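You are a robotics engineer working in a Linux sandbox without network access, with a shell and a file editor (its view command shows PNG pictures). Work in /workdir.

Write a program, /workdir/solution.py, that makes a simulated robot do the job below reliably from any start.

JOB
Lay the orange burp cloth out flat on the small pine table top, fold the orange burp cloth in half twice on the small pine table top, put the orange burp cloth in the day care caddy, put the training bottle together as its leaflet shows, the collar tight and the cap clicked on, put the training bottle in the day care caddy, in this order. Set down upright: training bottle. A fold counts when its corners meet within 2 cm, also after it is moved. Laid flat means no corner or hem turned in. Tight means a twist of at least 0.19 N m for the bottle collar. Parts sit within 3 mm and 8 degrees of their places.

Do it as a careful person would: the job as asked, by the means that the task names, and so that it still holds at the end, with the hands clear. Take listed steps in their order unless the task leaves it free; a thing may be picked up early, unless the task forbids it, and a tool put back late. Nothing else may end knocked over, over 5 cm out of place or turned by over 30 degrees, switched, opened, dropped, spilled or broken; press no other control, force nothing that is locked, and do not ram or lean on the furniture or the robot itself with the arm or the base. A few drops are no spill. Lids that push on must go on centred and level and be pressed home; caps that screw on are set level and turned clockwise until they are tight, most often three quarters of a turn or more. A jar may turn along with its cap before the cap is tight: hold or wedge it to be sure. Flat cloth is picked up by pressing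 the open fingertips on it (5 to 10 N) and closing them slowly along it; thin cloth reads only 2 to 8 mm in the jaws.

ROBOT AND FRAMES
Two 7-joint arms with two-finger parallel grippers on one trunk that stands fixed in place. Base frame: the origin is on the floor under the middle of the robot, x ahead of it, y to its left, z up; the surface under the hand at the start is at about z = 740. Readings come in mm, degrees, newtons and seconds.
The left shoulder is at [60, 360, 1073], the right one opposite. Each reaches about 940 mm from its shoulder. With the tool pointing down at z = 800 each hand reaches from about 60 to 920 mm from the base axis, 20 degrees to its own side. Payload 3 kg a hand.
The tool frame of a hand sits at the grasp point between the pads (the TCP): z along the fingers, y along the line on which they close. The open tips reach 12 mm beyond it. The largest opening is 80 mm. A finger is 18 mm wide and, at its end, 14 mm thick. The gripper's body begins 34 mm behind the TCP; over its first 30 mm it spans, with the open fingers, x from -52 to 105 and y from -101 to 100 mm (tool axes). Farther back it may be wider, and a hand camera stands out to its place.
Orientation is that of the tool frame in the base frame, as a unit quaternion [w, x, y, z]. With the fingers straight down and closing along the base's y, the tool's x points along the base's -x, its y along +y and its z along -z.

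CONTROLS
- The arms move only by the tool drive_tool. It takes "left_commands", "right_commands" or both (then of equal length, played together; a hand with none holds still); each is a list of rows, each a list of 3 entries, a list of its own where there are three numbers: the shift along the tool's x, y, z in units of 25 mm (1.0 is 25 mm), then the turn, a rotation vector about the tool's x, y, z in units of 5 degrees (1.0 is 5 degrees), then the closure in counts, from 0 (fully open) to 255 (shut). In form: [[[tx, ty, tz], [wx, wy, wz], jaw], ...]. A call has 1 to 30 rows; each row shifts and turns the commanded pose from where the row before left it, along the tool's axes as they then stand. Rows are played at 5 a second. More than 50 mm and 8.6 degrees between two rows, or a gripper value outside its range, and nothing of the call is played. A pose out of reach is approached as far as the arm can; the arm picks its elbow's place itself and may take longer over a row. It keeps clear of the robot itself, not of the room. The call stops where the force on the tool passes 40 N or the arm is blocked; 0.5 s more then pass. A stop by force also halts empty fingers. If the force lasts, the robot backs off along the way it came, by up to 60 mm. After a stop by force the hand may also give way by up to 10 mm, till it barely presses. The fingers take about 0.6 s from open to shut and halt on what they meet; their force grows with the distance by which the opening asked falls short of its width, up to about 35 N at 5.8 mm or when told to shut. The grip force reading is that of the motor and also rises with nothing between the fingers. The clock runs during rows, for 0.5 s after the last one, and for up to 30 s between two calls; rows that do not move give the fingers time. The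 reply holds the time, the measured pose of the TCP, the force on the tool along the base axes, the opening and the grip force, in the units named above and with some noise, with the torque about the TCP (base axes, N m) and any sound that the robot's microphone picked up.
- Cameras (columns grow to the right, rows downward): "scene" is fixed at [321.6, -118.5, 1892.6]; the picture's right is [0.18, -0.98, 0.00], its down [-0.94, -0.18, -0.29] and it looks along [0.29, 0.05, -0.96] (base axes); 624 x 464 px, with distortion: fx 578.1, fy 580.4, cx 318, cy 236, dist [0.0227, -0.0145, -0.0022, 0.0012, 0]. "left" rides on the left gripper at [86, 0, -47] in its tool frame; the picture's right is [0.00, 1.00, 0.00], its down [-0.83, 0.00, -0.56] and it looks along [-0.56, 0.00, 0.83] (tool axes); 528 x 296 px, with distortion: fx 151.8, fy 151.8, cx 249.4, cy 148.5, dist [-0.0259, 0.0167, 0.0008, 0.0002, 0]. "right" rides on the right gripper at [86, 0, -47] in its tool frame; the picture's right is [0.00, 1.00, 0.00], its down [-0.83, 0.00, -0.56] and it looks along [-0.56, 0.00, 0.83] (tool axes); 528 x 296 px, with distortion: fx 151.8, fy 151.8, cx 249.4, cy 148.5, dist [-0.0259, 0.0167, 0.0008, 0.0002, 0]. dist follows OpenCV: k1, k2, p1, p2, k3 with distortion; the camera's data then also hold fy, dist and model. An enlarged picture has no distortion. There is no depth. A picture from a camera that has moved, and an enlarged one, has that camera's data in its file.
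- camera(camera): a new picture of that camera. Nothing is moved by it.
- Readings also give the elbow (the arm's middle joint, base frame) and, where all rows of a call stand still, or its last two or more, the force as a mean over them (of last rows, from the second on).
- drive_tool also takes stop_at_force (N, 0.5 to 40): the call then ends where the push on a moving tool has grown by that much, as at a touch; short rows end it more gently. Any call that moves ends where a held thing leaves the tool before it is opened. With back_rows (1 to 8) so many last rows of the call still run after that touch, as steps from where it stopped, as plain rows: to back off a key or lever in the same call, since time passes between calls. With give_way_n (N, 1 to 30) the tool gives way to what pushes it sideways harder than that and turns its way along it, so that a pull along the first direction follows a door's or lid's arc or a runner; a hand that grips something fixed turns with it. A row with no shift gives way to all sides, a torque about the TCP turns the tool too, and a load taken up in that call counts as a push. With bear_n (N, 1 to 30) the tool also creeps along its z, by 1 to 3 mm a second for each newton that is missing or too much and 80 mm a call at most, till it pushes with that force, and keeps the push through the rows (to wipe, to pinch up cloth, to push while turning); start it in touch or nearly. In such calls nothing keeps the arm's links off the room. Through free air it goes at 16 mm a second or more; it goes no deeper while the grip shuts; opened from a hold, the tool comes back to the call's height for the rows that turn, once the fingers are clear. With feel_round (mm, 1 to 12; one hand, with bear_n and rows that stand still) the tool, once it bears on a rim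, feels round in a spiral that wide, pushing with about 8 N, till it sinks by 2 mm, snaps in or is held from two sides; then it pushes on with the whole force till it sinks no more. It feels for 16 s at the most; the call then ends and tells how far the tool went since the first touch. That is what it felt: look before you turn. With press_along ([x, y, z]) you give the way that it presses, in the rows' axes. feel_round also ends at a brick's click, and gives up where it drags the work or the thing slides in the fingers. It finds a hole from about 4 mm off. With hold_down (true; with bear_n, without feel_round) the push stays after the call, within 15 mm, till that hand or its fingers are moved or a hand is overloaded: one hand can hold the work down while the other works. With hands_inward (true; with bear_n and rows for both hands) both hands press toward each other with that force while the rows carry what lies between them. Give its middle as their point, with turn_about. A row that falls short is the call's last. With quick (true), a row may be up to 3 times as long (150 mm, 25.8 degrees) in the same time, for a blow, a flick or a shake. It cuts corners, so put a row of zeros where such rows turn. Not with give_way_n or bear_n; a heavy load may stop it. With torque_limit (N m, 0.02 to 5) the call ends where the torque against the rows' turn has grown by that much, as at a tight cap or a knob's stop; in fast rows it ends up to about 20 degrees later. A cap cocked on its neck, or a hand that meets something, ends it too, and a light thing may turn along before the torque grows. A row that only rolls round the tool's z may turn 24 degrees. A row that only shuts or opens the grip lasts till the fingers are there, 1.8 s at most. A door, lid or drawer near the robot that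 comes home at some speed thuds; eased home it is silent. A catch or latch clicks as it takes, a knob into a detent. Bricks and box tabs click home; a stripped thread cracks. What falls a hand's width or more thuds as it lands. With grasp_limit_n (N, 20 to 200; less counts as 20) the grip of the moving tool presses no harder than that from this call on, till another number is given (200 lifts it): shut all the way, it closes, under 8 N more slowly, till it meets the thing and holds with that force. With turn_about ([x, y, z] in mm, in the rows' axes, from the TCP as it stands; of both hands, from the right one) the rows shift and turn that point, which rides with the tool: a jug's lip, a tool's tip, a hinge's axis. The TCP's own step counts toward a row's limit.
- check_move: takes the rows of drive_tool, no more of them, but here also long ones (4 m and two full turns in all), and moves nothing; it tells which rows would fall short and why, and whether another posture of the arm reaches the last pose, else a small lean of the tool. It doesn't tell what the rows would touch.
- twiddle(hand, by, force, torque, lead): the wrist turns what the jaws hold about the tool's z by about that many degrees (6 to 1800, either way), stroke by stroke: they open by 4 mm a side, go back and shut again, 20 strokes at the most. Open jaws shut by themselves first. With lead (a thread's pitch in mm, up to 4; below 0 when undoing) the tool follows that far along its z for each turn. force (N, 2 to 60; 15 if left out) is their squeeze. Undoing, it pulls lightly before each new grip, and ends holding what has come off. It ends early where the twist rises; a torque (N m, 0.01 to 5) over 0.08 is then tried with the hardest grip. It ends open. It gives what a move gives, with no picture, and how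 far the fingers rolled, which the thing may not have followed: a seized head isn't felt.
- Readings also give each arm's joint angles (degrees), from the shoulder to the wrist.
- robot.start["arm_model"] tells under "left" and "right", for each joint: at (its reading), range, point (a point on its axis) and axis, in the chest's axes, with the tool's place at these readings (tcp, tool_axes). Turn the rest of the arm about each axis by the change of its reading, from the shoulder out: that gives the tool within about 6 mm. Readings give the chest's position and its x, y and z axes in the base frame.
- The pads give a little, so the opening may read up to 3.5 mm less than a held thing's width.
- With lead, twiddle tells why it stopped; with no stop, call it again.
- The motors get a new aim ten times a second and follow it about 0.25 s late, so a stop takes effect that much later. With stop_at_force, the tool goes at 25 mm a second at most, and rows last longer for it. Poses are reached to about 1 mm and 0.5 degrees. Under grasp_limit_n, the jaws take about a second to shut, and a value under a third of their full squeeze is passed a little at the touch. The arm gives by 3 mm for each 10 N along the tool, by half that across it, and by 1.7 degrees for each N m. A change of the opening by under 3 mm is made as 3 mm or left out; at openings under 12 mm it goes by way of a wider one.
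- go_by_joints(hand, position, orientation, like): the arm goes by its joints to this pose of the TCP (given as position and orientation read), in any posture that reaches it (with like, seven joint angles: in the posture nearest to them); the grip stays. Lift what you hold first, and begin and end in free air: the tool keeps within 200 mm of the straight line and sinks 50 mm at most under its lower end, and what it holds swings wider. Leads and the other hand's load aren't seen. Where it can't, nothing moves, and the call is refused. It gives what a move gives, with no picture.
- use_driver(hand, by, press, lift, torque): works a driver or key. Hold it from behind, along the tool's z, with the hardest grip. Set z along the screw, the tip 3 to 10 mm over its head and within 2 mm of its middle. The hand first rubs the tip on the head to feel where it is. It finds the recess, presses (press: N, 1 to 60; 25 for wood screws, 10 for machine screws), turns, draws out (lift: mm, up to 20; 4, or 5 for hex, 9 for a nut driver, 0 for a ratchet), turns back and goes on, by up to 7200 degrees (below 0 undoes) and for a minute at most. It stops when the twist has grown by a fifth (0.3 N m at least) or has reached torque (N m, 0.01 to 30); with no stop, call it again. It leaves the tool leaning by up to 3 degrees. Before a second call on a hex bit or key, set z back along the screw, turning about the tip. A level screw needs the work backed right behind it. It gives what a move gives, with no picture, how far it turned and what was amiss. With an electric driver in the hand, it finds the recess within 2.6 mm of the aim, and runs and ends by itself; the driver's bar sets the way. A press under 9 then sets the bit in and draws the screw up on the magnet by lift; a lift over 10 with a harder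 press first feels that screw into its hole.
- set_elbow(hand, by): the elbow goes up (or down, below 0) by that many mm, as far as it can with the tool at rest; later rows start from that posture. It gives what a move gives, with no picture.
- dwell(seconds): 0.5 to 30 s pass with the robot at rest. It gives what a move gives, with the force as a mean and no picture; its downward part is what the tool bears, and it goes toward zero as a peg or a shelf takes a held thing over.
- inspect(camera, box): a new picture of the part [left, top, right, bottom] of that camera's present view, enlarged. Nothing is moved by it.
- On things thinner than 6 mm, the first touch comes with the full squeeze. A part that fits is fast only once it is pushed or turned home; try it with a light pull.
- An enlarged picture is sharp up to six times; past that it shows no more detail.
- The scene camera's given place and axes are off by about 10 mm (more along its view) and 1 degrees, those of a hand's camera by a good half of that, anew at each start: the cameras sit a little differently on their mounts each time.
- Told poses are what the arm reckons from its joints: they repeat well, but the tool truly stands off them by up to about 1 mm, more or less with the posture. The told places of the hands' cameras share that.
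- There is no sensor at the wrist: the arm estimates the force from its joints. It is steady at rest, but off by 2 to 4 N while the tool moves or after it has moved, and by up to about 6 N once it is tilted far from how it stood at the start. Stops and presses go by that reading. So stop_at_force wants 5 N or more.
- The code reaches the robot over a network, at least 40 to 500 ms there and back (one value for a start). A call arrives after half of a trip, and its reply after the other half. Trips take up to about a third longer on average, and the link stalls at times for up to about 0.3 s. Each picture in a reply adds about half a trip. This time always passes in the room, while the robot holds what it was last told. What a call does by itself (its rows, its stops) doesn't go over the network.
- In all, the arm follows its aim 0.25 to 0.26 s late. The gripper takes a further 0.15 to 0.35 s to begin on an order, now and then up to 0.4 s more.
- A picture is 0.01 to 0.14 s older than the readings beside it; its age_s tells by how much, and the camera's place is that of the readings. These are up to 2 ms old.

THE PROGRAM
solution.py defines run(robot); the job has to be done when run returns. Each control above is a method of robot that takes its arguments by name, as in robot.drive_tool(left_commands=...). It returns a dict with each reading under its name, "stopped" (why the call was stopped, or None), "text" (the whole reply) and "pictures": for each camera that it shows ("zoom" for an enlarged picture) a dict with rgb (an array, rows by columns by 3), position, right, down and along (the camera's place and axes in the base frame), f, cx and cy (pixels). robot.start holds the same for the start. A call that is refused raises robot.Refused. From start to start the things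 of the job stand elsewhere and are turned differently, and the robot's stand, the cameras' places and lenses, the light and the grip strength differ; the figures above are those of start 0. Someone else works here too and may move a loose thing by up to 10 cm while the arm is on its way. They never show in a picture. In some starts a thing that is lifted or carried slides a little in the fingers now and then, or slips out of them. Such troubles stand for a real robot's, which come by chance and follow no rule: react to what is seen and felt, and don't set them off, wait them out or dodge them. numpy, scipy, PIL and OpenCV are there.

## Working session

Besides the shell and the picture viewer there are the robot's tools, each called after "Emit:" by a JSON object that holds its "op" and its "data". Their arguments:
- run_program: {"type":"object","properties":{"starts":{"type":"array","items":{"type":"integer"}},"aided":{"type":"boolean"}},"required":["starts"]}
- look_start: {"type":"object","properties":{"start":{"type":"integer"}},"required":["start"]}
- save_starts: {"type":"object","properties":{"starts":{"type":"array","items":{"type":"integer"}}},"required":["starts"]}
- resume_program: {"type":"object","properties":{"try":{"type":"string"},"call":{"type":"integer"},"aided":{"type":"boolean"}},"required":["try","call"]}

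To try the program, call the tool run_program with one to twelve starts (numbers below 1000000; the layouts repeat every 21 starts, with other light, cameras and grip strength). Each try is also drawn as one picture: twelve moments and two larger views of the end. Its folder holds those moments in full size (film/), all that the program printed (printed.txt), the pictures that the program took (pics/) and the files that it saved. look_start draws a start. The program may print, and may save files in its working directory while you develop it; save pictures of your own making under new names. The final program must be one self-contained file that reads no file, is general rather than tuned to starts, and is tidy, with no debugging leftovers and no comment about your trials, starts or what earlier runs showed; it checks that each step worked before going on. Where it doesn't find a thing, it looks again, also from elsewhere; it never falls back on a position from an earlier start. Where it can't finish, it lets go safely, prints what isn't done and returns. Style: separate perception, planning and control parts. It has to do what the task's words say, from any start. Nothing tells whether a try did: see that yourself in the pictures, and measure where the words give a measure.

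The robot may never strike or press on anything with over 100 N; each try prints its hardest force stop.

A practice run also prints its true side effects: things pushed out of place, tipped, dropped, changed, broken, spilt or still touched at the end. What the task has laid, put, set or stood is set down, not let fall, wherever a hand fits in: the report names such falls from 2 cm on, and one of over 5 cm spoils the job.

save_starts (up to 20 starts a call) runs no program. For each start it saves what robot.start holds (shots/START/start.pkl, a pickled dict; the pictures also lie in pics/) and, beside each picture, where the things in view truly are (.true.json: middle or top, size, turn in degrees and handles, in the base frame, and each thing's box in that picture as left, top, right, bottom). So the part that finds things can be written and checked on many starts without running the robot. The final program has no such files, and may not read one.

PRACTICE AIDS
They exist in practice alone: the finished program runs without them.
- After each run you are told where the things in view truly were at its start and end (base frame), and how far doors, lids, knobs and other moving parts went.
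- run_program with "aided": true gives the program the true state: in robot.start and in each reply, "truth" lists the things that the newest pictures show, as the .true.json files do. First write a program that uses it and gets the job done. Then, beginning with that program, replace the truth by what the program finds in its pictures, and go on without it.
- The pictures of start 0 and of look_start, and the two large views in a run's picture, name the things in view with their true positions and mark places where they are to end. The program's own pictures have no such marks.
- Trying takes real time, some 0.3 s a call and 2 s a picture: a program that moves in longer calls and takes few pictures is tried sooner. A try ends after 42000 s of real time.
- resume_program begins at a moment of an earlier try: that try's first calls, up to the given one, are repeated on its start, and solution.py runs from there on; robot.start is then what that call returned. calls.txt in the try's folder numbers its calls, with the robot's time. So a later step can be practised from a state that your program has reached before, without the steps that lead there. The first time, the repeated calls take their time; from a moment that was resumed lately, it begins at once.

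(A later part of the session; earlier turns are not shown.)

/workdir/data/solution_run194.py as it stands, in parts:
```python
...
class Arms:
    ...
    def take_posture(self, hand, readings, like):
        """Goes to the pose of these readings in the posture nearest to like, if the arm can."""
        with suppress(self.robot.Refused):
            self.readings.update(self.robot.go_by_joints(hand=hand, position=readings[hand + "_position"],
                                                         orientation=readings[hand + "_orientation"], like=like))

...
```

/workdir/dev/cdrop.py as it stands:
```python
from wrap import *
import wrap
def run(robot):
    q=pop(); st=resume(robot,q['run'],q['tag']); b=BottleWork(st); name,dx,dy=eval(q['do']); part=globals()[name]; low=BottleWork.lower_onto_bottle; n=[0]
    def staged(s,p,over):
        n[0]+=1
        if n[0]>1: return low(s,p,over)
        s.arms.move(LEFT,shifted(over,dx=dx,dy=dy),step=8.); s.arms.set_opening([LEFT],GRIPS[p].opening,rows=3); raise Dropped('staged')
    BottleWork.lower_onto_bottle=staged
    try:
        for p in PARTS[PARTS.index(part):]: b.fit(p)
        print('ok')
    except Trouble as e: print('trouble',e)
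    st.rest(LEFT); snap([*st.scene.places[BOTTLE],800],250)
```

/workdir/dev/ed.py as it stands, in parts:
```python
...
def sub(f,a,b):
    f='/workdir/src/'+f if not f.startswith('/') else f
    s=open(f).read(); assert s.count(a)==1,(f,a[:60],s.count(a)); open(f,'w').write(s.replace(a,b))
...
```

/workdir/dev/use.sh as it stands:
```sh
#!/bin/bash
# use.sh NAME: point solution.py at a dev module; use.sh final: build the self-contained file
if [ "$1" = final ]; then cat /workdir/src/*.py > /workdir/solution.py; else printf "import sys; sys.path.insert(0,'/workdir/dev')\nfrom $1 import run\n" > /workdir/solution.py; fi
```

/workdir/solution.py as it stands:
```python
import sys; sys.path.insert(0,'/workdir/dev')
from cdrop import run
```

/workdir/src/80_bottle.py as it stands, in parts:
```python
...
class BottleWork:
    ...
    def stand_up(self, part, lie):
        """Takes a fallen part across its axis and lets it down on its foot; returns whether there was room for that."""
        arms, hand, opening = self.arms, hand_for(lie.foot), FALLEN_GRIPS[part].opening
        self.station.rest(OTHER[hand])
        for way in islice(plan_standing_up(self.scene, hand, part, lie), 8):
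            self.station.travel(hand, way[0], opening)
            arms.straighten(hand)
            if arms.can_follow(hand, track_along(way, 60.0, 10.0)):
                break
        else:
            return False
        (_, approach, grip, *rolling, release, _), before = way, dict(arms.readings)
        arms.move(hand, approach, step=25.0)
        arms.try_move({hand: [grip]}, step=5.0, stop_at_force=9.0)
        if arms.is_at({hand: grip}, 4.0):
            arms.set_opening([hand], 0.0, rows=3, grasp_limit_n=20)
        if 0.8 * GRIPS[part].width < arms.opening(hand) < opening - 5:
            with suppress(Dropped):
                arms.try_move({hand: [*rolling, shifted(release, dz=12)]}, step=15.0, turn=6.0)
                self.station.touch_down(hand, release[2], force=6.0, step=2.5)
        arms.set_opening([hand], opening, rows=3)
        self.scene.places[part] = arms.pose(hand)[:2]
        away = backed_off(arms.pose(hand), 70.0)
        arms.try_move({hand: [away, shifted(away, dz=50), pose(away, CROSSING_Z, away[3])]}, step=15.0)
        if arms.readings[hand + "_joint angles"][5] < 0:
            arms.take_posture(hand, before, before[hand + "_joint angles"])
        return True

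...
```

View /workdir/runs/205_start388/film.png

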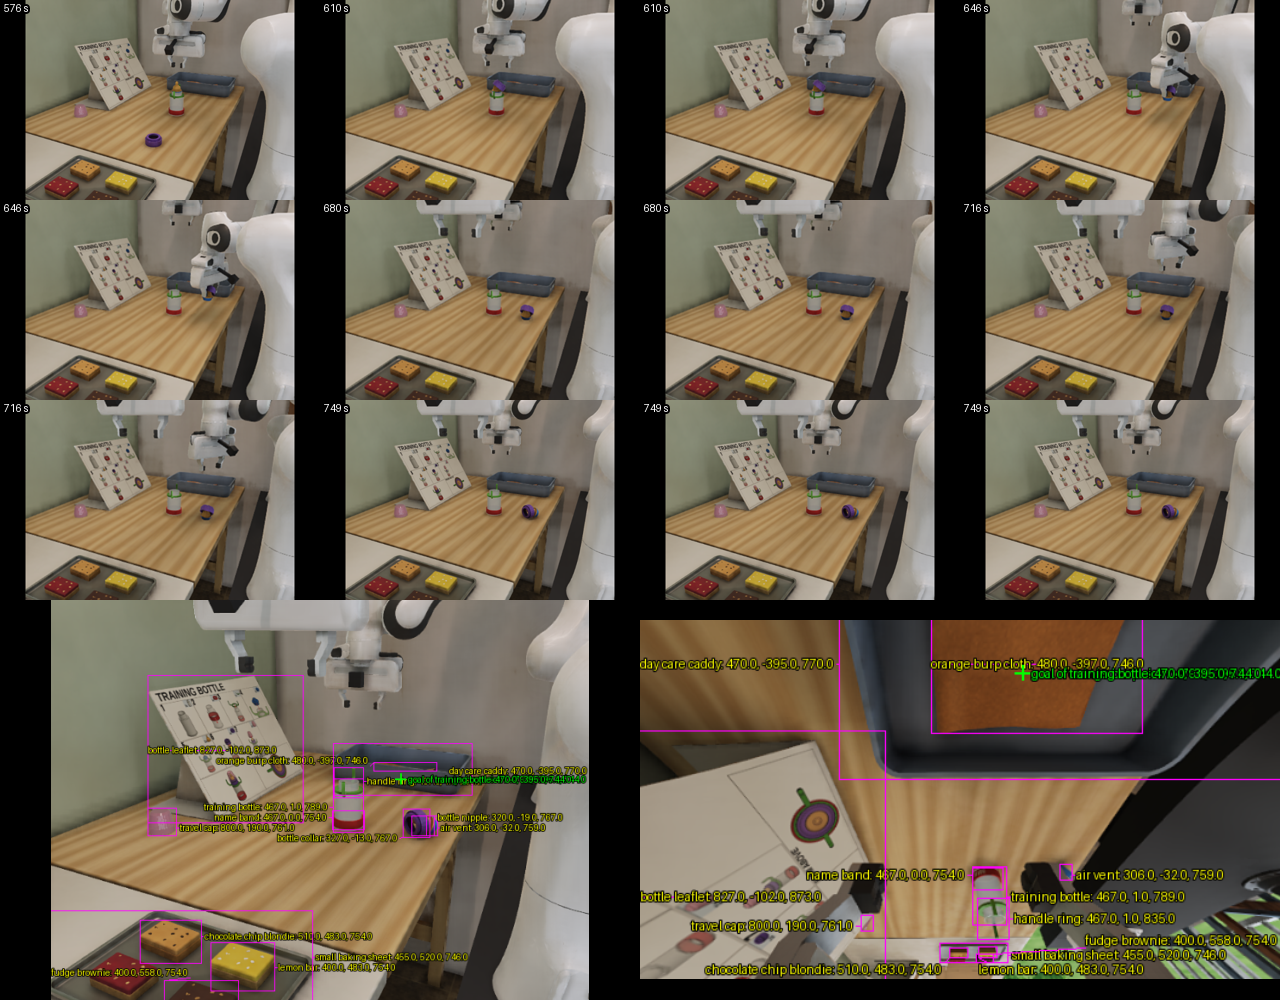

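```bash
cd /workdir/dev; cat > e_tmp.py <<'E'
from ed import *
f='80_bottle.py'
sub(f,'''        if arms.readings[hand + "_joint angles"][5] < 0:
            arms.take_posture(hand, before, before[hand + "_joint angles"])
''','''        posture = before[hand + "_joint angles"]
        if np.abs(np.subtract(arms.readings[hand + "_joint angles"], posture))[:6].max() > 45:
            arms.take_posture(hand, before, posture)
''')
E
python e_tmp.py; grep -n "def plan_standing_up" -A34 ../src/50_planning.py; grep -n "CROSSING_Z" ../src/*.py | head -3; python q.py 195_start388 nipple "'COLLAR',-13,-9"
```

```text
280:def plan_standing_up(scene, hand, part, lie):
281-    """Ways, best first, that take a fallen part, roll the wrist over in the air and let the part down on its foot."""
282-    points, boxes = scene.obstacles([part]), np.vstack([hand_boxes(FALLEN_GRIPS[part].opening), WRIST_BOX])
283-    places, room = free_places(scene, part)
284-    places = places[np.argsort(0.1 * np.linalg.norm(places - lie.foot[:2], axis=1) - np.minimum(room, 50))[:400:20]]
285-    for grip, pitch, z in plan_rolls(hand, part, lie, boxes):
286-        top = 20 + max(grip[2], TABLE_Z + np.linalg.norm(lie.circles(part) - grip[:3], axis=2).max())
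287-        lifted = at_height(grip, top)
288-        taking = [pose(grip, CROSSING_Z, grip[3]), backed_off(grip, 70.0), grip, lifted]
289-        if first_clear(hand, [taking], points, boxes):
290-            releases = (backed_off(gripping(place, z, grip[3] + turn, pitch), 4.0)
291-                        for place in places for turn in sorted(range(-300, 301, 30), key=abs))
292-            ways = ([lifted, pose(lifted, top, grip[3]), pose(p, top, p[3]), at_height(p, top), p,
293-                     backed_off(p, 70.0)] for p in releases if is_easy(hand, p))
294-            if leaving := first_clear(hand, ways, points, boxes):
295-                yield taking + leaving[1:]
296-
297-
298-def plan_circling(start):
299-    """Small sinking circles that ease a close-fitting ring over the bottle's mouth before it can tip and jam."""
300-    return [shifted(start, *(2.0 * heading(60.0 * row)), -3.0 - row / 8) for row in range(47)] + [shifted(start, dz=-9)]
301-
302-
303-def plan_flat_cloth(scene):
304-    """Where the cloth is to lie flat: square to the table, between the caddy, the leaflet and the front edge."""
305-    x = min(max(540.0, scene.front + 170), scene.leaflet.low[0] - CLOTH_SIZE[0] / 2 - 50)
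306-    return Box(np.array([x, scene.caddy.high[1] + 42 + CLOTH_SIZE[1] / 2]), CLOTH_SIZE)
307-
308-
309-def cloth_zone_gap(scene, part, places):
310-    """How far a part at these places stays clear of all that the cloth and the hands sweep while folding."""
311-    flat = plan_flat_cloth(scene)
312-    low, high = np.array([scene.front - 100, flat.low[1]]), flat.high + 14
313-    gap = Box((low + high) / 2, high - low).distance(places)
314-    if part is not BOTTLE:
../src/50_planning.py:9:SAFE_Z, CROSSING_Z, HOVER_Z, ON_CLOTH_Z = 1090.0, 950.0, 850.0, 753.0
../src/50_planning.py:204:    usual, top = np.clip(CROSSING_Z, low, high), max(high, SAFE_Z)
../src/50_planning.py:288:        taking = [pose(grip, CROSSING_Z, grip[3]), backed_off(grip, 70.0), grip, lifted]
```

Emit:
{"op": "resume_program", "data": {"try": "195_start388", "call": 395, "aided": true}}

```text
start 388: the program ran to its end; ended at 1316 s after 462 calls; force stops 0; side effects: none; picture: runs/206_start388/film.png
truly, at the start (base frame, mm): orange burp cloth middle [418.0, -59.0, 751.0], its own corners [[327.0, -161.0, 741.0], [565.0, -220.0, 746.0], [512.0, 46.0, 741.0], [271.0, 100.0, 742.0]], 60% lying open; small pine table top top [610.0, -83.0, 740.0], turned 90.0 degrees; day caddy top [470.0, -395.0, 744.0], turned -90.0 degrees; training bottle middle [430.0, 146.0, 789.0], turned 98.0 degrees; name band middle [563.0, 223.0, 749.0], turned 32.0 degrees; handle ring middle [331.0, 217.0, 757.0], turned 99.0 degrees; air vent middle [554.0, 313.0, 751.0], turned 22.0 degrees; bottle nipple middle [655.0, 73.0, 758.0], turned 28.0 degrees; bottle collar middle [428.0, 264.0, 752.0], turned -31.0 degrees; travel cap middle [800.0, 190.0, 761.0], turned 80.0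 degrees; day care caddy middle [470.0, -395.0, 770.0], turned -90.0 degrees; bottle leaflet middle [827.0, -102.0, 873.0], turned -87.0 degrees; chocolate chip blondie middle [510.0, 483.0, 754.0], turned -93.0 degrees
truly, at the end (base frame, mm): orange burp cloth middle [480.0, -397.0, 746.0], its own corners [[387.0, -333.0, 746.0], [388.0, -333.0, 745.0], [394.0, -338.0, 747.0], [392.0, -332.0, 746.0]], 27% lying open; small pine table top top [610.0, -83.0, 740.0], turned 90.0 degrees; day caddy top [470.0, -395.0, 744.0], turned -90.0 degrees; training bottle middle [470.0, 1.0, 789.0], turned 70.0 degrees; name band middle [469.0, 0.0, 754.0], turned -1.0 degrees; handle ring middle [470.0, 1.0, 835.0], turned 64.0 degrees; bottle nipple middle [471.0, 0.0, 859.0], turned 122.0 degrees; bottle collar middle [470.0, 1.0, 838.0], turned -168.0 degrees; travel cap middle [470.0, 1.0, 865.0], turned 79.0 degrees; lemon bar middle [400.0, 483.0, 754.0], turned -89.0 degrees; day care caddy middle [470.0, -395.0, 770.0], turned -90.0 degrees; chocolate chip blondie middle [510.0, 483.0, 754.0], turned -93.0 degrees; small baking sheet middle [455.0, 520.0, 746.0], turned -90.0 degrees; fudge brownie middle [400.0, 558.0, 754.0], turned -87.0 degrees; raspberry bar middle [510.0, 558.0, 754.0], turned -91.0 degrees; bottle leaflet middle [827.0, -102.0, 873.0], turned -87.0 degrees
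ok
```

```bash
cd /workdir; grep "stand_up\|find_lie\|take_back\|recover\|restore_under\|shift\|fit \|!" runs/206_start388/steps.log | cut -c1-190; grep -B1 "go_by_joints" runs/206_start388/calls.log | grep -o "^[0-9]* .\{0,22\}\|J\[[^]]*\]" | tr '\n' ' ' | cut -c1-1500; grep -c "blocked" runs/206_start388/calls.log
```

```text
16 ! put_on_seat collar staged
44 take_back collar 0.00 -> True
77 find_lie (. . .) collar ((collar 740.00)) [330.1  -0.1] -> (Lie[329.2  -9.1 782. ] t180 b5 0.70) (mid [329.2  -9.1 770. ] true {'centre': [330.0, -12.0, 774.0], 'tilt': 40})
93 stand_up collar Lie[329.2  -9.1 782. ] t180 b5 -> True
120 find_lie (. . .) collar ((collar 740.00)) [326.1 -12.1] -> (Lie[319.3 -21.  767.6] t95 b55 0.91) (mid [326.1 -11.2 766.5] true {'centre': [327.0, -11.0, 767.0], 'tilt': 92})
135 stand_up collar Lie[319.3 -21.  767.6] t95 b55 -> True
152 recover collar -> False
173 shift collar 51.00 -> None
199 find_lie (. . .) nipple ((nipple 740.00)) [282.1 -52.1] -> (Lie[283.4 -51.7 761.9] t120 b240 0.54) (mid [275.4 -65.5 752.7] true {'centre': [282.0, -53.0, 771.0], 'tilt': 0})
213 stand_up nipple Lie[283.4 -51.7 761.9] t120 b240 -> True
230 find_lie (. . .) nipple ((nipple 740.00)) [306.1  99.9] -> (Lie[303.3  93.1 759.6] t115 b60 0.76) (mid [311.7 107.7 751.8] true {'centre': [311.0, 108.0, 752.0], 'tilt': 116})
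243 stand_up nipple Lie[303.3  93.1 759.6] t115 b60 -> True
259 find_lie (. . .) nipple ((nipple 740.00)) [302.1  87.9] -> (Lie[301.4  85.3 747. ] t20 b35 0.76) (mid [306.6  89.  764.4] true {'centre': [305.0, 91.0, 765.0], 'tilt': 22})
272 stand_up nipple Lie[301.4  85.3 747. ] t20 b35 -> True
309 shift nipple 36.00 -> None
330 restore_under air vent -> None
352 fit air vent -> None
352 restore_under nipple -> None
373 fit nipple -> None
373 restore_under collar -> None
428 fit collar -> None
456 fit cap -> None
51 667.8 drive_tool  l[4] 52 670.5 go_by_joints {'h 54 674.2 drive_tool  r[12 J[31, 2, 31, 115, -10, 81, -25] 55 675.9 go_by_joints {'h J[52, 2, 9, 115, -10, 81, -26] 57 None inspect {'camera' 58 677.9 go_by_joints {'h J[52, 1, 9, 115, -10, 81, -26] 59 681.0 drive_tool  r[12 J[28, -6, -23, 126, -3, 60, -84] 60 682.4 go_by_joints {'h J[13, -6, -9, 126, -1, 60, -85] 63 687.2 drive_tool  r[12 J[38, 8, 24, 118, -13, 73, -22] 64 688.8 go_by_joints {'h J[64, 7, -3, 119, -10, 72, -25] 70 695.9 drive_tool  r[10 J[29, -1, -24, 132, -1, 49, -85] 71 698.1 go_by_joints {'h J[29, -1, -24, 132, -1, 49, -85] 72 699.5 drive_tool  r[3] J[28, -8, -23, 124, -4, 63, -83] 73 700.8 go_by_joints {'h J[13, -7, -8, 124, -1, 63, -85] 81 718.2 drive_tool  r[16 J[27, -8, 26, 147, 5, 41, 79] 82 719.8 go_by_joints {'h J[55, -7, -2, 147, -1, 40, 83] 92 745.4 drive_tool  r[16 J[-58, 0, 116, 138, 0, 41, -33] 93 749.5 go_by_joints {'h J[52, -7, 0, 147, 0, 40, 83] 94 753.2 drive_tool  r[16 J[35, 4, -31, 133, 4, 43, -89] 95 754.9 go_by_joints {'h J[11, 4, -6, 133, 1, 43, -86] 98 760.4 drive_tool  r[12 J[33, 2, 29, 115, -10, 81, -25] 99 762.3 go_by_joints {'h J[59, 2, 2, 115, -10, 81, -26] 102 766.1 drive_tool  r[12 J[40, -7, -35, 126, -4, 60, -82] 103 767.8 go_by_joints {'h J[11, -6, -7, 126, -1,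 60, -85] 106 773.5 drive_tool  r[12 J[36, 6, 25, 121, -12, 72, -23] 107 775.2 go_by_joints {'h J[63, 5, -3, 121, -10, 71, -25] 113 781.7 drive_tool  r[10 J[28, -1, -24, 131, 0, 50, -85] 114 783.1 go_by_joints {'h J[28,
0
```

```bash
cd /workdir; dev/use.sh final; awk 'length>120' src/*.py; python -c "import ast;ast.parse(open('solution.py').read())"; python -m pyflakes solution.py 2>&1 | head -3; wc -l solution.py; cp solution.py data/solution_run207.py; rm -rf data/src_ctx21b; cp -r src data/src_ctx21b
```

```text
python3.13: No module named pyflakes
2191 solution.py
```

Emit:
{"op": "run_program", "data": {"starts": [412,413,414,415,416,417,418,419,420,421,422,423]}}

```text
start 412: the program ran to its end; ended at 942 s after 588 calls; force stops 0; side effects: none; picture: runs/207_start412/film.png
truly, at the start (base frame, mm): orange burp cloth middle [556.0, -43.0, 751.0], its own corners [[452.0, -134.0, 744.0], [684.0, -219.0, 746.0], [660.0, 51.0, 741.0], [428.0, 133.0, 742.0]], 60% lying open; small pine table top top [710.0, -32.0, 740.0], turned 90.0 degrees; day caddy top [570.0, -345.0, 744.0], turned -90.0 degrees; training bottle middle [569.0, 264.0, 789.0], turned -131.0 degrees; name band middle [652.0, 155.0, 749.0], turned -127.0 degrees; handle ring middle [458.0, 305.0, 757.0], turned -78.0 degrees; air vent middle [766.0, 267.0, 751.0], turned -74.0 degrees; bottle nipple middle [493.0, 175.0, 758.0], turned -95.0 degrees; bottle collar middle [600.0, 369.0, 752.0], turned 12.0 degrees; travel cap middle [763.0, 345.0, 761.0], turned -23.0 degrees; day care caddy middle [570.0, -345.0, 770.0], turned -90.0 degrees; bottle leaflet middle [940.0, 51.0, 873.0], turned -94.0 degrees; chocolate chip blondie middle [610.0, 533.0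, 754.0], turned -93.0 degrees
truly, at the end (base frame, mm): orange burp cloth middle [579.0, -347.0, 746.0], its own corners [[489.0, -285.0, 745.0], [486.0, -286.0, 745.0], [492.0, -287.0, 749.0], [488.0, -282.0, 748.0]], 26% lying open; small pine table top top [710.0, -32.0, 740.0], turned 90.0 degrees; day caddy top [570.0, -345.0, 744.0], turned -90.0 degrees; training bottle middle [446.0, -346.0, 793.0], turned 118.0 degrees; name band middle [446.0, -346.0, 758.0], turned 20.0 degrees; handle ring middle [446.0, -346.0, 839.0], turned -178.0 degrees; bottle nipple middle [446.0, -347.0, 863.0], turned 159.0 degrees; bottle collar middle [446.0, -346.0, 842.0], turned 105.0 degrees; travel cap middle [446.0, -346.0, 870.0], turned -77.0 degrees; day care caddy middle [570.0, -345.0, 770.0], turned -90.0 degrees; lemon bar middle [500.0, 533.0, 754.0], turned -89.0 degrees; fudge brownie middle [500.0, 608.0, 754.0], turned -87.0 degrees; chocolate chip blondie middle [610.0, 533.0, 754.0], turned -93.0 degrees; small baking sheet middle [555.0, 570.0, 746.0], turned -90.0 degrees
The job is done.

start 413: the program ran to its end; ended at 1018 s after 554 calls; force stops 1, the hardest at 40 N; side effects: none; picture: runs/207_start413/film.png
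truly, at the start (base frame, mm): orange burp cloth middle [629.0, -56.0, 751.0], its own corners [[536.0, -158.0, 741.0], [773.0, -219.0, 746.0], [724.0, 47.0, 741.0], [485.0, 107.0, 742.0]], 61% lying open; small pine table top top [710.0, -83.0, 740.0], turned 90.0 degrees; day caddy top [570.0, -395.0, 744.0], turned -90.0 degrees; training bottle middle [846.0, 275.0, 789.0], turned 49.0 degrees; name band middle [564.0, 142.0, 749.0], turned 95.0 degrees; handle ring middle [457.0, 260.0, 757.0], turned -81.0 degrees; air vent middle [543.0, 219.0, 751.0], turned -109.0 degrees; bottle nipple middle [411.0, 132.0, 758.0], turned -76.0 degrees; bottle collar middle [728.0, 118.0, 752.0], turned 86.0 degrees; travel cap middle [735.0, 285.0, 761.0], turned 0.0 degrees; day care caddy middle [570.0, -395.0, 770.0], turned -90.0 degrees; lemon bar middle [500.0, 483.0, 754.0], turned -89.0 degrees; chocolate chip blondie middle [610.0, 483.0, 754.0], turned -93.0 degrees; small baking sheet middle [555.0, 520.0, 746.0], turned -90.0 degrees; fudge brownie middle [500.0, 558.0, 754.0], turned -87.0 degrees; raspberry bar middle [610.0, 558.0, 754.0], turned -91.0 degrees
truly, at the end (base frame, mm): orange burp cloth middle [579.0, -394.0, 747.0], its own corners [[488.0, -334.0, 746.0], [488.0, -335.0, 745.0], [488.0, -338.0, 748.0], [483.0, -333.0, 747.0]], 28% lying open; small pine table top top [710.0, -83.0, 740.0], turned 90.0 degrees; day caddy top [570.0, -395.0, 744.0], turned -90.0 degrees; training bottle middle [444.0, -396.0, 793.0], turned -45.0 degrees; name band middle [445.0, -396.0, 758.0], turned -4.0 degrees; handle ring middle [444.0, -396.0, 839.0], turned 178.0 degrees; air vent middle [444.0, -396.0, 843.0], turned 158.0 degrees; bottle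 nipple middle [444.0, -396.0, 863.0], turned -156.0 degrees; bottle collar middle [444.0, -396.0, 842.0], turned -37.0 degrees; travel cap middle [444.0, -396.0, 869.0], turned -53.0 degrees; day care caddy middle [570.0, -395.0, 770.0], turned -90.0 degrees; lemon bar middle [500.0, 483.0, 754.0], turned -89.0 degrees; fudge brownie middle [500.0, 558.0, 754.0], turned -87.0 degrees; small baking sheet middle [555.0, 520.0, 746.0], turned -90.0 degrees; chocolate chip blondie middle [610.0, 483.0, 754.0], turned -93.0 degrees; raspberry bar middle [610.0, 558.0, 754.0], turned -91.0 degrees
The job is done.

start 414: the program ran to its end; ended at 821 s after 533 calls; force stops 0; side effects: none; picture: runs/207_start414/film.png
truly, at the start (base frame, mm): orange burp cloth middle [606.0, -102.0, 751.0], its own corners [[505.0, -196.0, 741.0], [737.0, -275.0, 746.0], [709.0, -6.0, 741.0], [475.0, 71.0, 742.0]], 59% lying open; small pine table top top [760.0, -82.0, 740.0], turned 90.0 degrees; day caddy top [620.0, -395.0, 744.0], turned -90.0 degrees; training bottle middle [621.0, 231.0, 789.0], turned 8.0 degrees; name band middle [774.0, 111.0, 749.0], turned 20.0 degrees; handle ring middle [487.0, 285.0, 757.0], turned -90.0 degrees; air vent middle [473.0, 146.0, 751.0], turned 128.0 degrees; bottle nipple middle [608.0, 148.0, 758.0], turned 151.0 degrees; bottle collar middle [636.0, 323.0, 752.0], turned -114.0 degrees; travel cap middle [807.0, 231.0, 761.0], turned -62.0 degrees; day care caddy middle [620.0, -395.0, 770.0], turned -90.0 degrees; lemon bar middle [550.0, 483.0, 754.0], turned -89.0 degrees; chocolate chip blondie middle [660.0, 483.0, 754.0], turned -93.0 degrees; small baking sheet middle [605.0, 520.0, 746.0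], turned -90.0 degrees; fudge brownie middle [550.0, 558.0, 754.0], turned -87.0 degrees
truly, at the end (base frame, mm): orange burp cloth middle [630.0, -398.0, 747.0], its own corners [[548.0, -332.0, 745.0], [546.0, -335.0, 745.0], [542.0, -330.0, 748.0], [534.0, -329.0, 747.0]], 28% lying open; small pine table top top [760.0, -82.0, 740.0], turned 90.0 degrees; day caddy top [620.0, -395.0, 744.0], turned -90.0 degrees; training bottle middle [498.0, -396.0, 793.0], turned -98.0 degrees; name band middle [498.0, -397.0, 758.0], turned 177.0 degrees; handle ring middle [498.0, -396.0, 839.0], turned -179.0 degrees; air vent middle [498.0, -397.0, 843.0], turned 39.0 degrees; bottle nipple middle [498.0, -397.0, 863.0], turned 55.0 degrees; bottle collar middle [498.0, -396.0, 842.0], turned -5.0 degrees; travel cap middle [498.0, -396.0, 870.0], turned -144.0 degrees; day care caddy middle [620.0, -395.0, 770.0], turned -90.0 degrees; lemon bar middle [550.0, 483.0, 754.0], turned -89.0 degrees; fudge brownie middle [550.0, 558.0, 754.0], turned -87.0 degrees; small baking sheet middle [605.0, 520.0, 746.0], turned -90.0 degrees; chocolate chip blondie middle [660.0, 483.0, 754.0], turned -93.0 degrees
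The job is done.

start 415: the program ran to its end; ended at 899 s after 555 calls; force stops 0; side effects: none; picture: runs/207_start415/film.png
truly, at the start (base frame, mm): orange burp cloth middle [563.0, -112.0, 751.0], its own corners [[468.0, -212.0, 741.0], [704.0, -277.0, 746.0], [660.0, -10.0, 741.0], [422.0, 53.0, 742.0]], 60% lying open; small pine table top top [710.0, -83.0, 740.0], turned 90.0 degrees; day caddy top [570.0, -395.0, 744.0], turned -90.0 degrees; training bottle middle [642.0, 142.0, 789.0], turned -60.0 degrees; name band middle [778.0, 101.0, 749.0], turned 35.0 degrees; handle ring middle [475.0, 239.0, 757.0], turned 166.0 degrees; air vent middle [464.0, 346.0, 751.0], turned 78.0 degrees; bottle nipple middle [476.0, 145.0, 758.0], turned 165.0 degrees; bottle collar middle [590.0, 269.0, 752.0], turned 18.0 degrees; travel cap middle [753.0, 310.0, 761.0], turned 30.0 degrees; chocolate chip blondie middle [610.0, 483.0, 754.0], turned -93.0 degrees; day care caddy middle [570.0, -395.0, 770.0], turned -90.0 degrees; lemon bar middle [500.0, 483.0, 754.0], turned -89.0 degrees; small baking sheet middle [555.0, 520.0, 746.0], turned -90.0 degrees; raspberry bar middle [610.0, 558.0, 754.0], turned -91.0 degrees; fudge brownie middle [500.0, 558.0, 754.0], turned -87.0 degrees
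truly, at the end (base frame, mm): orange burp cloth middle [582.0, -398.0, 746.0], its own corners [[489.0, -335.0, 745.0], [488.0, -339.0, 745.0], [498.0, -336.0, 748.0], [492.0, -330.0, 746.0]], 26% lying open; small pine table top top [710.0, -83.0, 740.0], turned 90.0 degrees; day caddy top [570.0, -395.0, 744.0], turned -90.0 degrees; training bottle middle [446.0, -398.0, 793.0], turned -156.0 degrees; name band middle [445.0, -399.0, 758.0], turned -115.0 degrees; handle ring middle [446.0, -399.0, 839.0], turned 3.0 degrees; bottle nipple middle [446.0, -399.0, 863.0], turned 61.0 degrees; bottle collar middle [446.0, -398.0, 842.0], turned -112.0 degrees; travel cap middle [446.0, -398.0, 869.0], turned -37.0 degrees; day care caddy middle [570.0, -395.0, 770.0], turned -90.0 degrees; lemon bar middle [500.0, 483.0, 754.0], turned -89.0 degrees; fudge brownie middle [500.0, 558.0, 754.0], turned -87.0 degrees; small baking sheet middle [555.0, 520.0, 746.0], turned -90.0 degrees; chocolate chip blondie middle [610.0, 483.0, 754.0], turned -93.0 degrees; raspberry bar middle [610.0, 558.0, 754.0], turned -91.0 degrees
The job is done.

start 416: the program ran to its end; ended at 875 s after 568 calls; force stops 0; side effects: none; picture: runs/207_start416/film.png
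truly, at the start (base frame, mm): orange burp cloth middle [599.0, -58.0, 751.0], its own corners [[517.0, -168.0, 741.0], [760.0, -204.0, 746.0], [682.0, 55.0, 741.0], [438.0, 88.0, 742.0]], 60% lying open; small pine table top top [710.0, -32.0, 740.0], turned 90.0 degrees; day caddy top [570.0, -345.0, 744.0], turned -90.0 degrees; training bottle middle [622.0, 214.0, 789.0], turned 67.0 degrees; name band middle [742.0, 233.0, 749.0], turned -68.0 degrees; handle ring middle [391.0, 377.0, 757.0], turned 31.0 degrees; air vent middle [411.0, 252.0, 751.0], turned -122.0 degrees; bottle nipple middle [876.0, 249.0, 758.0], turned -173.0 degrees; bottle collar middle [511.0, 201.0, 752.0], turned 62.0 degrees; travel cap middle [571.0, 375.0, 761.0], turned 60.0 degrees; day care caddy middle [570.0, -345.0, 770.0], turned -90.0 degrees; bottle leaflet middle [899.0, -71.0, 873.0], turned -85.0 degrees; lemon bar middle [500.0, 533.0, 754.0], turned -89.0 degrees; chocolate chip blondie middle [610.0, 533.0, 754.0], turned -93.0 degrees
truly, at the end (base frame, mm): orange burp cloth middle [580.0, -347.0, 746.0], its own corners [[487.0, -285.0, 745.0], [487.0, -286.0, 745.0], [495.0, -287.0, 748.0], [490.0, -283.0, 747.0]], 26% lying open; small pine table top top [710.0, -32.0, 740.0], turned 90.0 degrees; day caddy top [570.0, -345.0, 744.0], turned -90.0 degrees; training bottle middle [444.0, -347.0, 793.0], turned -8.0 degrees; name band middle [444.0, -347.0, 758.0], turned -122.0 degrees; handle ring middle [444.0, -347.0, 839.0], turned -176.0 degrees; air vent middle [444.0, -347.0, 843.0], turned 172.0 degrees; bottle collar middle [444.0, -347.0, 842.0], turned -28.0 degrees; travel cap middle [444.0, -347.0, 870.0], turned 40.0 degrees; day care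 caddy middle [570.0, -345.0, 770.0], turned -90.0 degrees; lemon bar middle [500.0, 533.0, 754.0], turned -89.0 degrees; fudge brownie middle [500.0, 608.0, 754.0], turned -87.0 degrees; chocolate chip blondie middle [610.0, 533.0, 754.0], turned -93.0 degrees; small baking sheet middle [555.0, 570.0, 746.0], turned -90.0 degrees
The job is done.

start 417: the program ran to its end; ended at 1202 s after 772 calls; force stops 1, the hardest at 40 N; side effects: none; picture: runs/207_start417/film.png
truly, at the start (base frame, mm): orange burp cloth middle [413.0, -72.0, 751.0], its own corners [[318.0, -171.0, 741.0], [557.0, -235.0, 745.0], [509.0, 31.0, 741.0], [269.0, 91.0, 742.0]], 60% lying open; small pine table top top [610.0, -82.0, 740.0], turned 90.0 degrees; day caddy top [470.0, -395.0, 744.0], turned -90.0 degrees; training bottle middle [541.0, 211.0, 789.0], turned -7.0 degrees; name band middle [765.0, 264.0, 749.0], turned -86.0 degrees; handle ring middle [308.0, 289.0, 757.0], turned 73.0 degrees; air vent middle [415.0, 147.0, 751.0], turned 150.0 degrees; bottle nipple middle [642.0, 163.0, 758.0], turned -101.0 degrees; bottle collar middle [315.0, 158.0, 752.0], turned -32.0 degrees; travel cap middle [793.0, 166.0, 761.0], turned 102.0 degrees; bottle leaflet middle [794.0, -157.0, 873.0], turned -96.0 degrees; day care caddy middle [470.0, -395.0, 770.0], turned -90.0 degrees; chocolate chip blondie middle [510.0, 483.0, 754.0], turned -93.0 degrees
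truly, at the end (base frame, mm): orange burp cloth middle [476.0, -393.0, 747.0], its own corners [[383.0, -331.0, 745.0], [382.0, -340.0, 745.0], [385.0, -337.0, 747.0], [382.0, -331.0, 746.0]], 27% lying open; small pine table top top [610.0, -82.0, 740.0], turned 90.0 degrees; day caddy top [470.0, -395.0, 744.0], turned -90.0 degrees; training bottle middle [345.0, -397.0, 793.0], turned -121.0 degrees; name band middle [345.0, -397.0, 758.0], turned 162.0 degrees; handle ring middle [346.0, -397.0, 839.0], turned 2.0 degrees; air vent middle [345.0, -397.0, 843.0], turned 53.0 degrees; bottle nipple middle [345.0, -397.0, 863.0], turned 173.0 degrees; bottle collar middle [345.0, -397.0, 842.0], turned 99.0 degrees; travel cap middle [345.0, -397.0, 869.0], turned 89.0 degrees; lemon bar middle [400.0, 483.0, 754.0], turned -89.0 degrees; day care caddy middle [470.0, -395.0, 770.0], turned -90.0 degrees; chocolate chip blondie middle [510.0, 483.0, 754.0], turned -93.0 degrees; small baking sheet middle [455.0, 520.0, 746.0], turned -90.0 degrees; fudge brownie middle [400.0, 558.0, 754.0], turned -87.0 degrees; bottle leaflet middle [794.0, -157.0, 873.0], turned -96.0 degrees
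truly, parts that move: brown pizza box inner wall turns from 90 (shut) to 0 (open) degrees: -0 at the start, -0 to -0 on the way, -0 at the end
Stopped: the training bottle was not found on the table.
Not done: put the bottle in the caddy.

start 418: the program ran to its end; ended at 1154 s after 604 calls; force stops 0; side effects: none; picture: runs/207_start418/film.png
truly, at the start (base frame, mm): orange burp cloth middle [588.0, -46.0, 751.0], its own corners [[495.0, -147.0, 741.0], [732.0, -209.0, 746.0], [683.0, 58.0, 741.0], [444.0, 118.0, 743.0]], 60% lying open; small pine table top top [710.0, -82.0, 740.0], turned 90.0 degrees; day caddy top [570.0, -395.0, 744.0], turned -90.0 degrees; training bottle middle [528.0, 190.0, 789.0], turned -166.0 degrees; name band middle [654.0, 95.0, 749.0], turned 82.0 degrees; handle ring middle [398.0, 199.0, 757.0], turned -121.0 degrees; air vent middle [493.0, 342.0, 751.0], turned -48.0 degrees; bottle nipple middle [623.0, 209.0, 758.0], turned -128.0 degrees; bottle collar middle [608.0, 298.0, 752.0], turned 83.0 degrees; travel cap middle [765.0, 359.0, 761.0], turned 167.0 degrees; day care caddy middle [570.0, -395.0, 770.0], turned -90.0 degrees; chocolate chip blondie middle [610.0, 483.0, 754.0], turned -93.0 degrees; lemon bar middle [500.0, 483.0, 754.0], turned -89.0 degrees
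truly, at the end (base frame, mm): orange burp cloth middle [583.0, -396.0, 747.0], its own corners [[500.0, -333.0, 745.0], [499.0, -334.0, 745.0], [493.0, -330.0, 749.0], [483.0, -330.0, 748.0]], 28% lying open; small pine table top top [710.0, -82.0, 740.0], turned 90.0 degrees; day caddy top [570.0, -395.0, 744.0], turned -90.0 degrees; training bottle middle [445.0, -397.0, 793.0], turned 92.0 degrees; name band middle [446.0, -397.0, 758.0], turned -64.0 degrees; handle ring middle [445.0, -397.0, 839.0], turned 177.0 degrees; bottle nipple middle [445.0, -396.0, 863.0], turned 131.0 degrees; bottle collar middle [445.0, -397.0, 842.0], turned -90.0 degrees; travel cap middle [445.0, -397.0, 869.0], turned 111.0 degrees; day care caddy middle [570.0, -395.0, 770.0], turned -90.0 degrees; lemon bar middle [500.0, 483.0, 754.0], turned -89.0 degrees; fudge brownie middle [500.0, 558.0, 754.0], turned -87.0 degrees; small baking sheet middle [555.0, 520.0, 746.0], turned -90.0 degrees; chocolate chip blondie middle [610.0, 483.0, 754.0], turned -93.0 degrees; raspberry bar middle [610.0, 558.0, 754.0], turned -91.0 degrees
truly, parts that move: brown pizza box inner wall turns from 90 (shut) to 0 (open) degrees: -0 at the start, -0 to -0 on the way, -0 at the end; brown pizza box left front ear turns from 90 (shut) to 0 (open) degrees: -0 at the start, -0 to -0 on the way, -0 at the end; brown pizza box wall top turns from 90 (shut) to 0 (open) degrees: -0 at the start, -0 to -0 on the way, -0 at the end
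The job is done.

start 419: the program ran to its end; ended at 811 s after 519 calls; force stops 2, the hardest at 40 N; side effects: none; picture: runs/207_start419/film.png
truly, at the start (base frame, mm): orange burp cloth middle [495.0, -149.0, 751.0], its own corners [[394.0, -242.0, 741.0], [629.0, -319.0, 744.0], [597.0, -52.0, 741.0], [361.0, 22.0, 742.0]], 61% lying open; small pine table top top [660.0, -132.0, 740.0], turned 90.0 degrees; day caddy top [520.0, -445.0, 744.0], turned -90.0 degrees; training bottle middle [530.0, 114.0, 789.0], turned 40.0 degrees; name band middle [636.0, 302.0, 749.0], turned -3.0 degrees; handle ring middle [411.0, 173.0, 757.0], turned 125.0 degrees; air vent middle [464.0, 328.0, 751.0], turned 32.0 degrees; bottle nipple middle [535.0, 223.0, 758.0], turned 61.0 degrees; bottle collar middle [640.0, 193.0, 752.0], turned 113.0 degrees; travel cap middle [796.0, 252.0, 761.0], turned 17.0 degrees; day care caddy middle [520.0, -445.0, 770.0], turned -90.0 degrees; chocolate chip blondie middle [560.0, 433.0, 754.0], turned -93.0 degrees
truly, at the end (base frame, mm): orange burp cloth middle [528.0, -441.0, 747.0], its own corners [[433.0, -385.0, 745.0], [432.0, -387.0, 745.0], [437.0, -388.0, 748.0], [433.0, -382.0, 746.0]], 26% lying open; small pine table top top [660.0, -132.0, 740.0], turned 90.0 degrees; day caddy top [520.0, -445.0, 744.0], turned -90.0 degrees; training bottle middle [397.0, -447.0, 793.0], turned -47.0 degrees; name band middle [396.0, -447.0, 758.0], turned 89.0 degrees; handle ring middle [396.0, -447.0, 839.0], turned 4.0 degrees; bottle collar middle [397.0, -447.0, 842.0], turned -13.0 degrees; travel cap middle [397.0, -447.0, 869.0], turned 12.0 degrees; lemon bar middle [450.0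, 433.0, 754.0], turned -89.0 degrees; day care caddy middle [520.0, -445.0, 770.0], turned -90.0 degrees; fudge brownie middle [450.0, 508.0, 754.0], turned -87.0 degrees; small baking sheet middle [505.0, 470.0, 746.0], turned -90.0 degrees; chocolate chip blondie middle [560.0, 433.0, 754.0], turned -93.0 degrees; raspberry bar middle [560.0, 508.0, 754.0], turned -91.0 degrees; bottle leaflet middle [848.0, -186.0, 873.0], turned -99.0 degrees; brown pizza box inner wall middle [510.0, 641.0, 741.0], turned to -0.0 degrees (shut 90.0, open 0.0)
truly, parts that move: brown pizza box inner wall turns from 90 (shut) to 0 (open) degrees: -0 at the start, -0 to -0 on the way, -0 at the end
The job is done.

start 420: the program ran to its end; ended at 770 s after 513 calls; force stops 0; side effects: none; picture: runs/207_start420/film.png
truly, at the start (base frame, mm): orange burp cloth middle [529.0, -68.0, 751.0], its own corners [[441.0, -174.0, 741.0], [679.0, -225.0, 745.0], [620.0, 39.0, 741.0], [379.0, 89.0, 742.0]], 60% lying open; small pine table top top [710.0, -83.0, 740.0], turned 90.0 degrees; day caddy top [570.0, -395.0, 744.0], turned -90.0 degrees; training bottle middle [588.0, 118.0, 789.0], turned 34.0 degrees; name band middle [740.0, 122.0, 749.0], turned 53.0 degrees; handle ring middle [458.0, 171.0, 757.0], turned 69.0 degrees; air vent middle [418.0, 339.0, 751.0], turned -42.0 degrees; bottle nipple middle [567.0, 296.0, 758.0], turned 58.0 degrees; bottle collar middle [659.0, 233.0, 752.0], turned 110.0 degrees; travel cap middle [829.0, 279.0, 761.0], turned -152.0 degrees; lemon bar middle [500.0, 483.0, 754.0], turned -89.0 degrees; chocolate chip blondie middle [610.0, 483.0, 754.0], turned -93.0 degrees; day care caddy middle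 [570.0, -395.0, 770.0], turned -90.0 degrees; small baking sheet middle [555.0, 520.0, 746.0], turned -90.0 degrees; fudge brownie middle [500.0, 558.0, 754.0], turned -87.0 degrees; raspberry bar middle [610.0, 558.0, 754.0], turned -91.0 degrees
truly, at the end (base frame, mm): orange burp cloth middle [580.0, -394.0, 747.0], its own corners [[488.0, -333.0, 746.0], [488.0, -334.0, 745.0], [491.0, -338.0, 748.0], [486.0, -331.0, 747.0]], 26% lying open; small pine table top top [710.0, -83.0, 740.0], turned 90.0 degrees; day caddy top [570.0, -395.0, 744.0], turned -90.0 degrees; training bottle middle [447.0, -397.0, 793.0], turned -75.0 degrees; name band middle [447.0, -398.0, 758.0], turned -101.0 degrees; handle ring middle [446.0, -398.0, 839.0], turned -3.0 degrees; bottle collar middle [447.0, -397.0, 842.0], turned -16.0 degrees; travel cap middle [447.0, -397.0, 869.0], turned 139.0 degrees; day care caddy middle [570.0, -395.0, 770.0], turned -90.0 degrees; lemon bar middle [500.0, 483.0, 754.0], turned -89.0 degrees; fudge brownie middle [500.0, 558.0, 754.0], turned -87.0 degrees; small baking sheet middle [555.0, 520.0, 746.0], turned -90.0 degrees; chocolate chip blondie middle [610.0, 483.0, 754.0], turned -93.0 degrees; raspberry bar middle [610.0, 558.0, 754.0], turned -91.0 degrees
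The job is done.

start 421: the program ran to its end; ended at 962 s after 537 calls; force stops 0; side effects: none; picture: runs/207_start421/film.png
truly, at the start (base frame, mm): orange burp cloth middle [664.0, -87.0, 751.0], its own corners [[559.0, -175.0, 741.0], [785.0, -267.0, 745.0], [772.0, 3.0, 741.0], [542.0, 93.0, 742.0]], 60% lying open; small pine table top top [760.0, -82.0, 740.0], turned 90.0 degrees; day caddy top [620.0, -395.0, 744.0], turned -90.0 degrees; training bottle middle [644.0, 123.0, 789.0], turned -90.0 degrees; name band middle [821.0, 211.0, 749.0], turned -139.0 degrees; handle ring middle [440.0, 296.0, 757.0], turned -94.0 degrees; air vent middle [556.0, 187.0, 751.0], turned -126.0 degrees; bottle nipple middle [464.0, 176.0, 758.0], turned -54.0 degrees; bottle collar middle [561.0, 299.0, 752.0], turned -146.0 degrees; travel cap middle [712.0, 297.0, 761.0], turned -85.0 degrees; day care caddy middle [620.0, -395.0, 770.0], turned -90.0 degrees; lemon bar middle [550.0, 483.0, 754.0], turned -89.0 degrees; chocolate chip blondie middle [660.0, 483.0, 754.0], turned -93.0 degrees; small baking sheet middle [605.0, 520.0, 746.0], turned -90.0 degrees; fudge brownie middle [550.0, 558.0, 754.0], turned -87.0 degrees; raspberry bar middle [660.0, 558.0, 754.0], turned -91.0 degrees
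truly, at the end (base frame, mm): orange burp cloth middle [627.0, -395.0, 747.0], its own corners [[537.0, -334.0, 745.0], [535.0, -335.0, 745.0], [537.0, -337.0, 747.0], [533.0, -332.0, 746.0]], 28% lying open; small pine table top top [760.0, -82.0, 740.0], turned 90.0 degrees; day caddy top [620.0, -395.0, 744.0], turned -90.0 degrees; training bottle middle [496.0, -397.0, 793.0], turned 137.0 degrees; name band middle [496.0, -398.0, 758.0], turned 98.0 degrees; handle ring middle [496.0, -397.0, 839.0], turned 3.0 degrees; air vent middle [496.0, -398.0, 843.0], turned 112.0 degrees; bottle nipple middle [496.0, -398.0, 863.0], turned 177.0 degrees; bottle collar middle [496.0, -397.0, 842.0], turned 134.0 degrees; travel cap middle [496.0, -397.0, 869.0], turned -172.0 degrees; day care caddy middle [620.0, -395.0, 770.0], turned -90.0 degrees; lemon bar middle [550.0, 483.0, 754.0], turned -89.0 degrees; fudge brownie middle [550.0, 558.0, 754.0], turned -87.0 degrees; small baking sheet middle [605.0, 520.0, 746.0], turned -90.0 degrees; chocolate chip blondie middle [660.0, 483.0, 754.0], turned -93.0 degrees
truly, parts that move: brown pizza box inner wall turns from 90 (shut) to 0 (open) degrees: -0 at the start, -0 to -0 on the way, -0 at the end
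The job is done.

start 422: the program ran to its end; ended at 873 s after 568 calls; force stops 0; side effects: none; picture: runs/207_start422/film.png
truly, at the start (base frame, mm): orange burp cloth middle [690.0, 0.0, 751.0], its own corners [[612.0, -114.0, 741.0], [857.0, -139.0, 746.0], [768.0, 117.0, 741.0], [522.0, 138.0, 742.0]], 60% lying open; small pine table top top [810.0, -33.0, 740.0], turned 90.0 degrees; day caddy top [670.0, -345.0, 744.0], turned -90.0 degrees; training bottle middle [731.0, 284.0, 789.0], turned -76.0 degrees; name band middle [779.0, 173.0, 749.0], turned -108.0 degrees; handle ring middle [498.0, 272.0, 757.0], turned -50.0 degrees; air vent middle [686.0, 386.0, 751.0], turned -135.0 degrees; bottle nipple middle [822.0, 291.0, 758.0], turned -51.0 degrees; bottle collar middle [635.0, 175.0, 752.0], turned 114.0 degrees; travel cap middle [545.0, 410.0, 761.0], turned -78.0 degrees; day care caddy middle [670.0, -345.0, 770.0], turned -90.0 degrees; lemon bar middle [600.0, 532.0, 754.0], turned -89.0 degrees; bottle leaflet middle [992.0, -47.0, 873.0], turned -82.0 degrees
truly, at the end (base frame, mm): orange burp cloth middle [679.0, -342.0, 747.0], its own corners [[584.0, -284.0, 746.0], [585.0, -287.0, 745.0], [586.0, -291.0, 748.0], [583.0, -280.0, 747.0]], 27% lying open; small pine table top top [810.0, -33.0, 740.0], turned 90.0 degrees; day caddy top [670.0, -345.0, 744.0], turned -90.0 degrees; training bottle middle [545.0, -346.0, 793.0], turned -2.0 degrees; name band middle [544.0, -346.0, 758.0], turned -127.0 degrees; handle ring middle [545.0, -345.0, 839.0], turned -4.0 degrees; bottle collar middle [545.0, -346.0, 842.0], turned 143.0 degrees; travel cap middle [545.0, -346.0, 869.0], turned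 -179.0 degrees; day care caddy middle [670.0, -345.0, 770.0], turned -90.0 degrees; lemon bar middle [600.0, 532.0, 754.0], turned -89.0 degrees
The job is done.

start 423: the program ran to its end; ended at 899 s after 573 calls; force stops 0; side effects: none; picture: runs/207_start423/film.png
truly, at the start (base frame, mm): orange burp cloth middle [606.0, -146.0, 751.0], its own corners [[528.0, -259.0, 741.0], [770.0, -288.0, 746.0], [686.0, -30.0, 741.0], [441.0, -4.0, 742.0]], 60% lying open; small pine table top top [710.0, -132.0, 740.0], turned 90.0 degrees; day caddy top [570.0, -445.0, 744.0], turned -90.0 degrees; training bottle middle [756.0, 320.0, 789.0], turned 176.0 degrees; name band middle [693.0, 62.0, 749.0], turned -1.0 degrees; handle ring middle [422.0, 106.0, 757.0], turned 21.0 degrees; air vent middle [541.0, 259.0, 751.0], turned 96.0 degrees; bottle nipple middle [579.0, 53.0, 758.0], turned 32.0 degrees; bottle collar middle [608.0, 164.0, 752.0], turned 122.0 degrees; travel cap middle [701.0, 217.0, 761.0], turned -115.0 degrees; lemon bar middle [500.0, 433.0, 754.0], turned -89.0 degrees; chocolate chip blondie middle [610.0, 433.0, 754.0], turned -93.0 degrees; small baking sheet middle [555.0, 470.0, 746.0], turned -90.0 degrees; fudge brownie middle [500.0, 508.0, 754.0], turned -87.0 degrees; raspberry bar middle [610.0, 508.0, 754.0], turned -91.0 degrees; day care caddy middle [570.0, -445.0, 770.0], turned -90.0 degrees
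truly, at the end (base frame, mm): orange burp cloth middle [584.0, -442.0, 747.0], its own corners [[491.0, -384.0, 746.0], [491.0, -386.0, 745.0], [489.0, -391.0, 748.0], [487.0, -381.0, 747.0]], 27% lying open; small pine table top top [710.0, -132.0, 740.0], turned 90.0 degrees; day caddy top [570.0, -445.0, 744.0], turned -90.0 degrees; training bottle middle [444.0, -448.0, 793.0], turned -112.0 degrees; name band middle [445.0, -448.0, 758.0], turned 152.0 degrees; handle ring middle [444.0, -448.0, 839.0], turned 2.0 degrees; bottle nipple middle [444.0, -447.0, 863.0], turned 113.0 degrees; bottle collar middle [444.0, -448.0, 842.0], turned 105.0 degrees; travel cap middle [444.0, -448.0, 869.0], turned 141.0 degrees; lemon bar middle [500.0, 433.0, 754.0], turned -89.0 degrees; day care caddy middle [570.0, -445.0, 770.0], turned -90.0 degrees; fudge brownie middle [500.0, 508.0, 754.0], turned -87.0 degrees; small baking sheet middle [555.0, 470.0, 746.0], turned -90.0 degrees; chocolate chip blondie middle [610.0, 433.0, 754.0], turned -93.0 degrees; raspberry bar middle [610.0, 508.0, 754.0], turned -91.0 degrees
The job is done.
```

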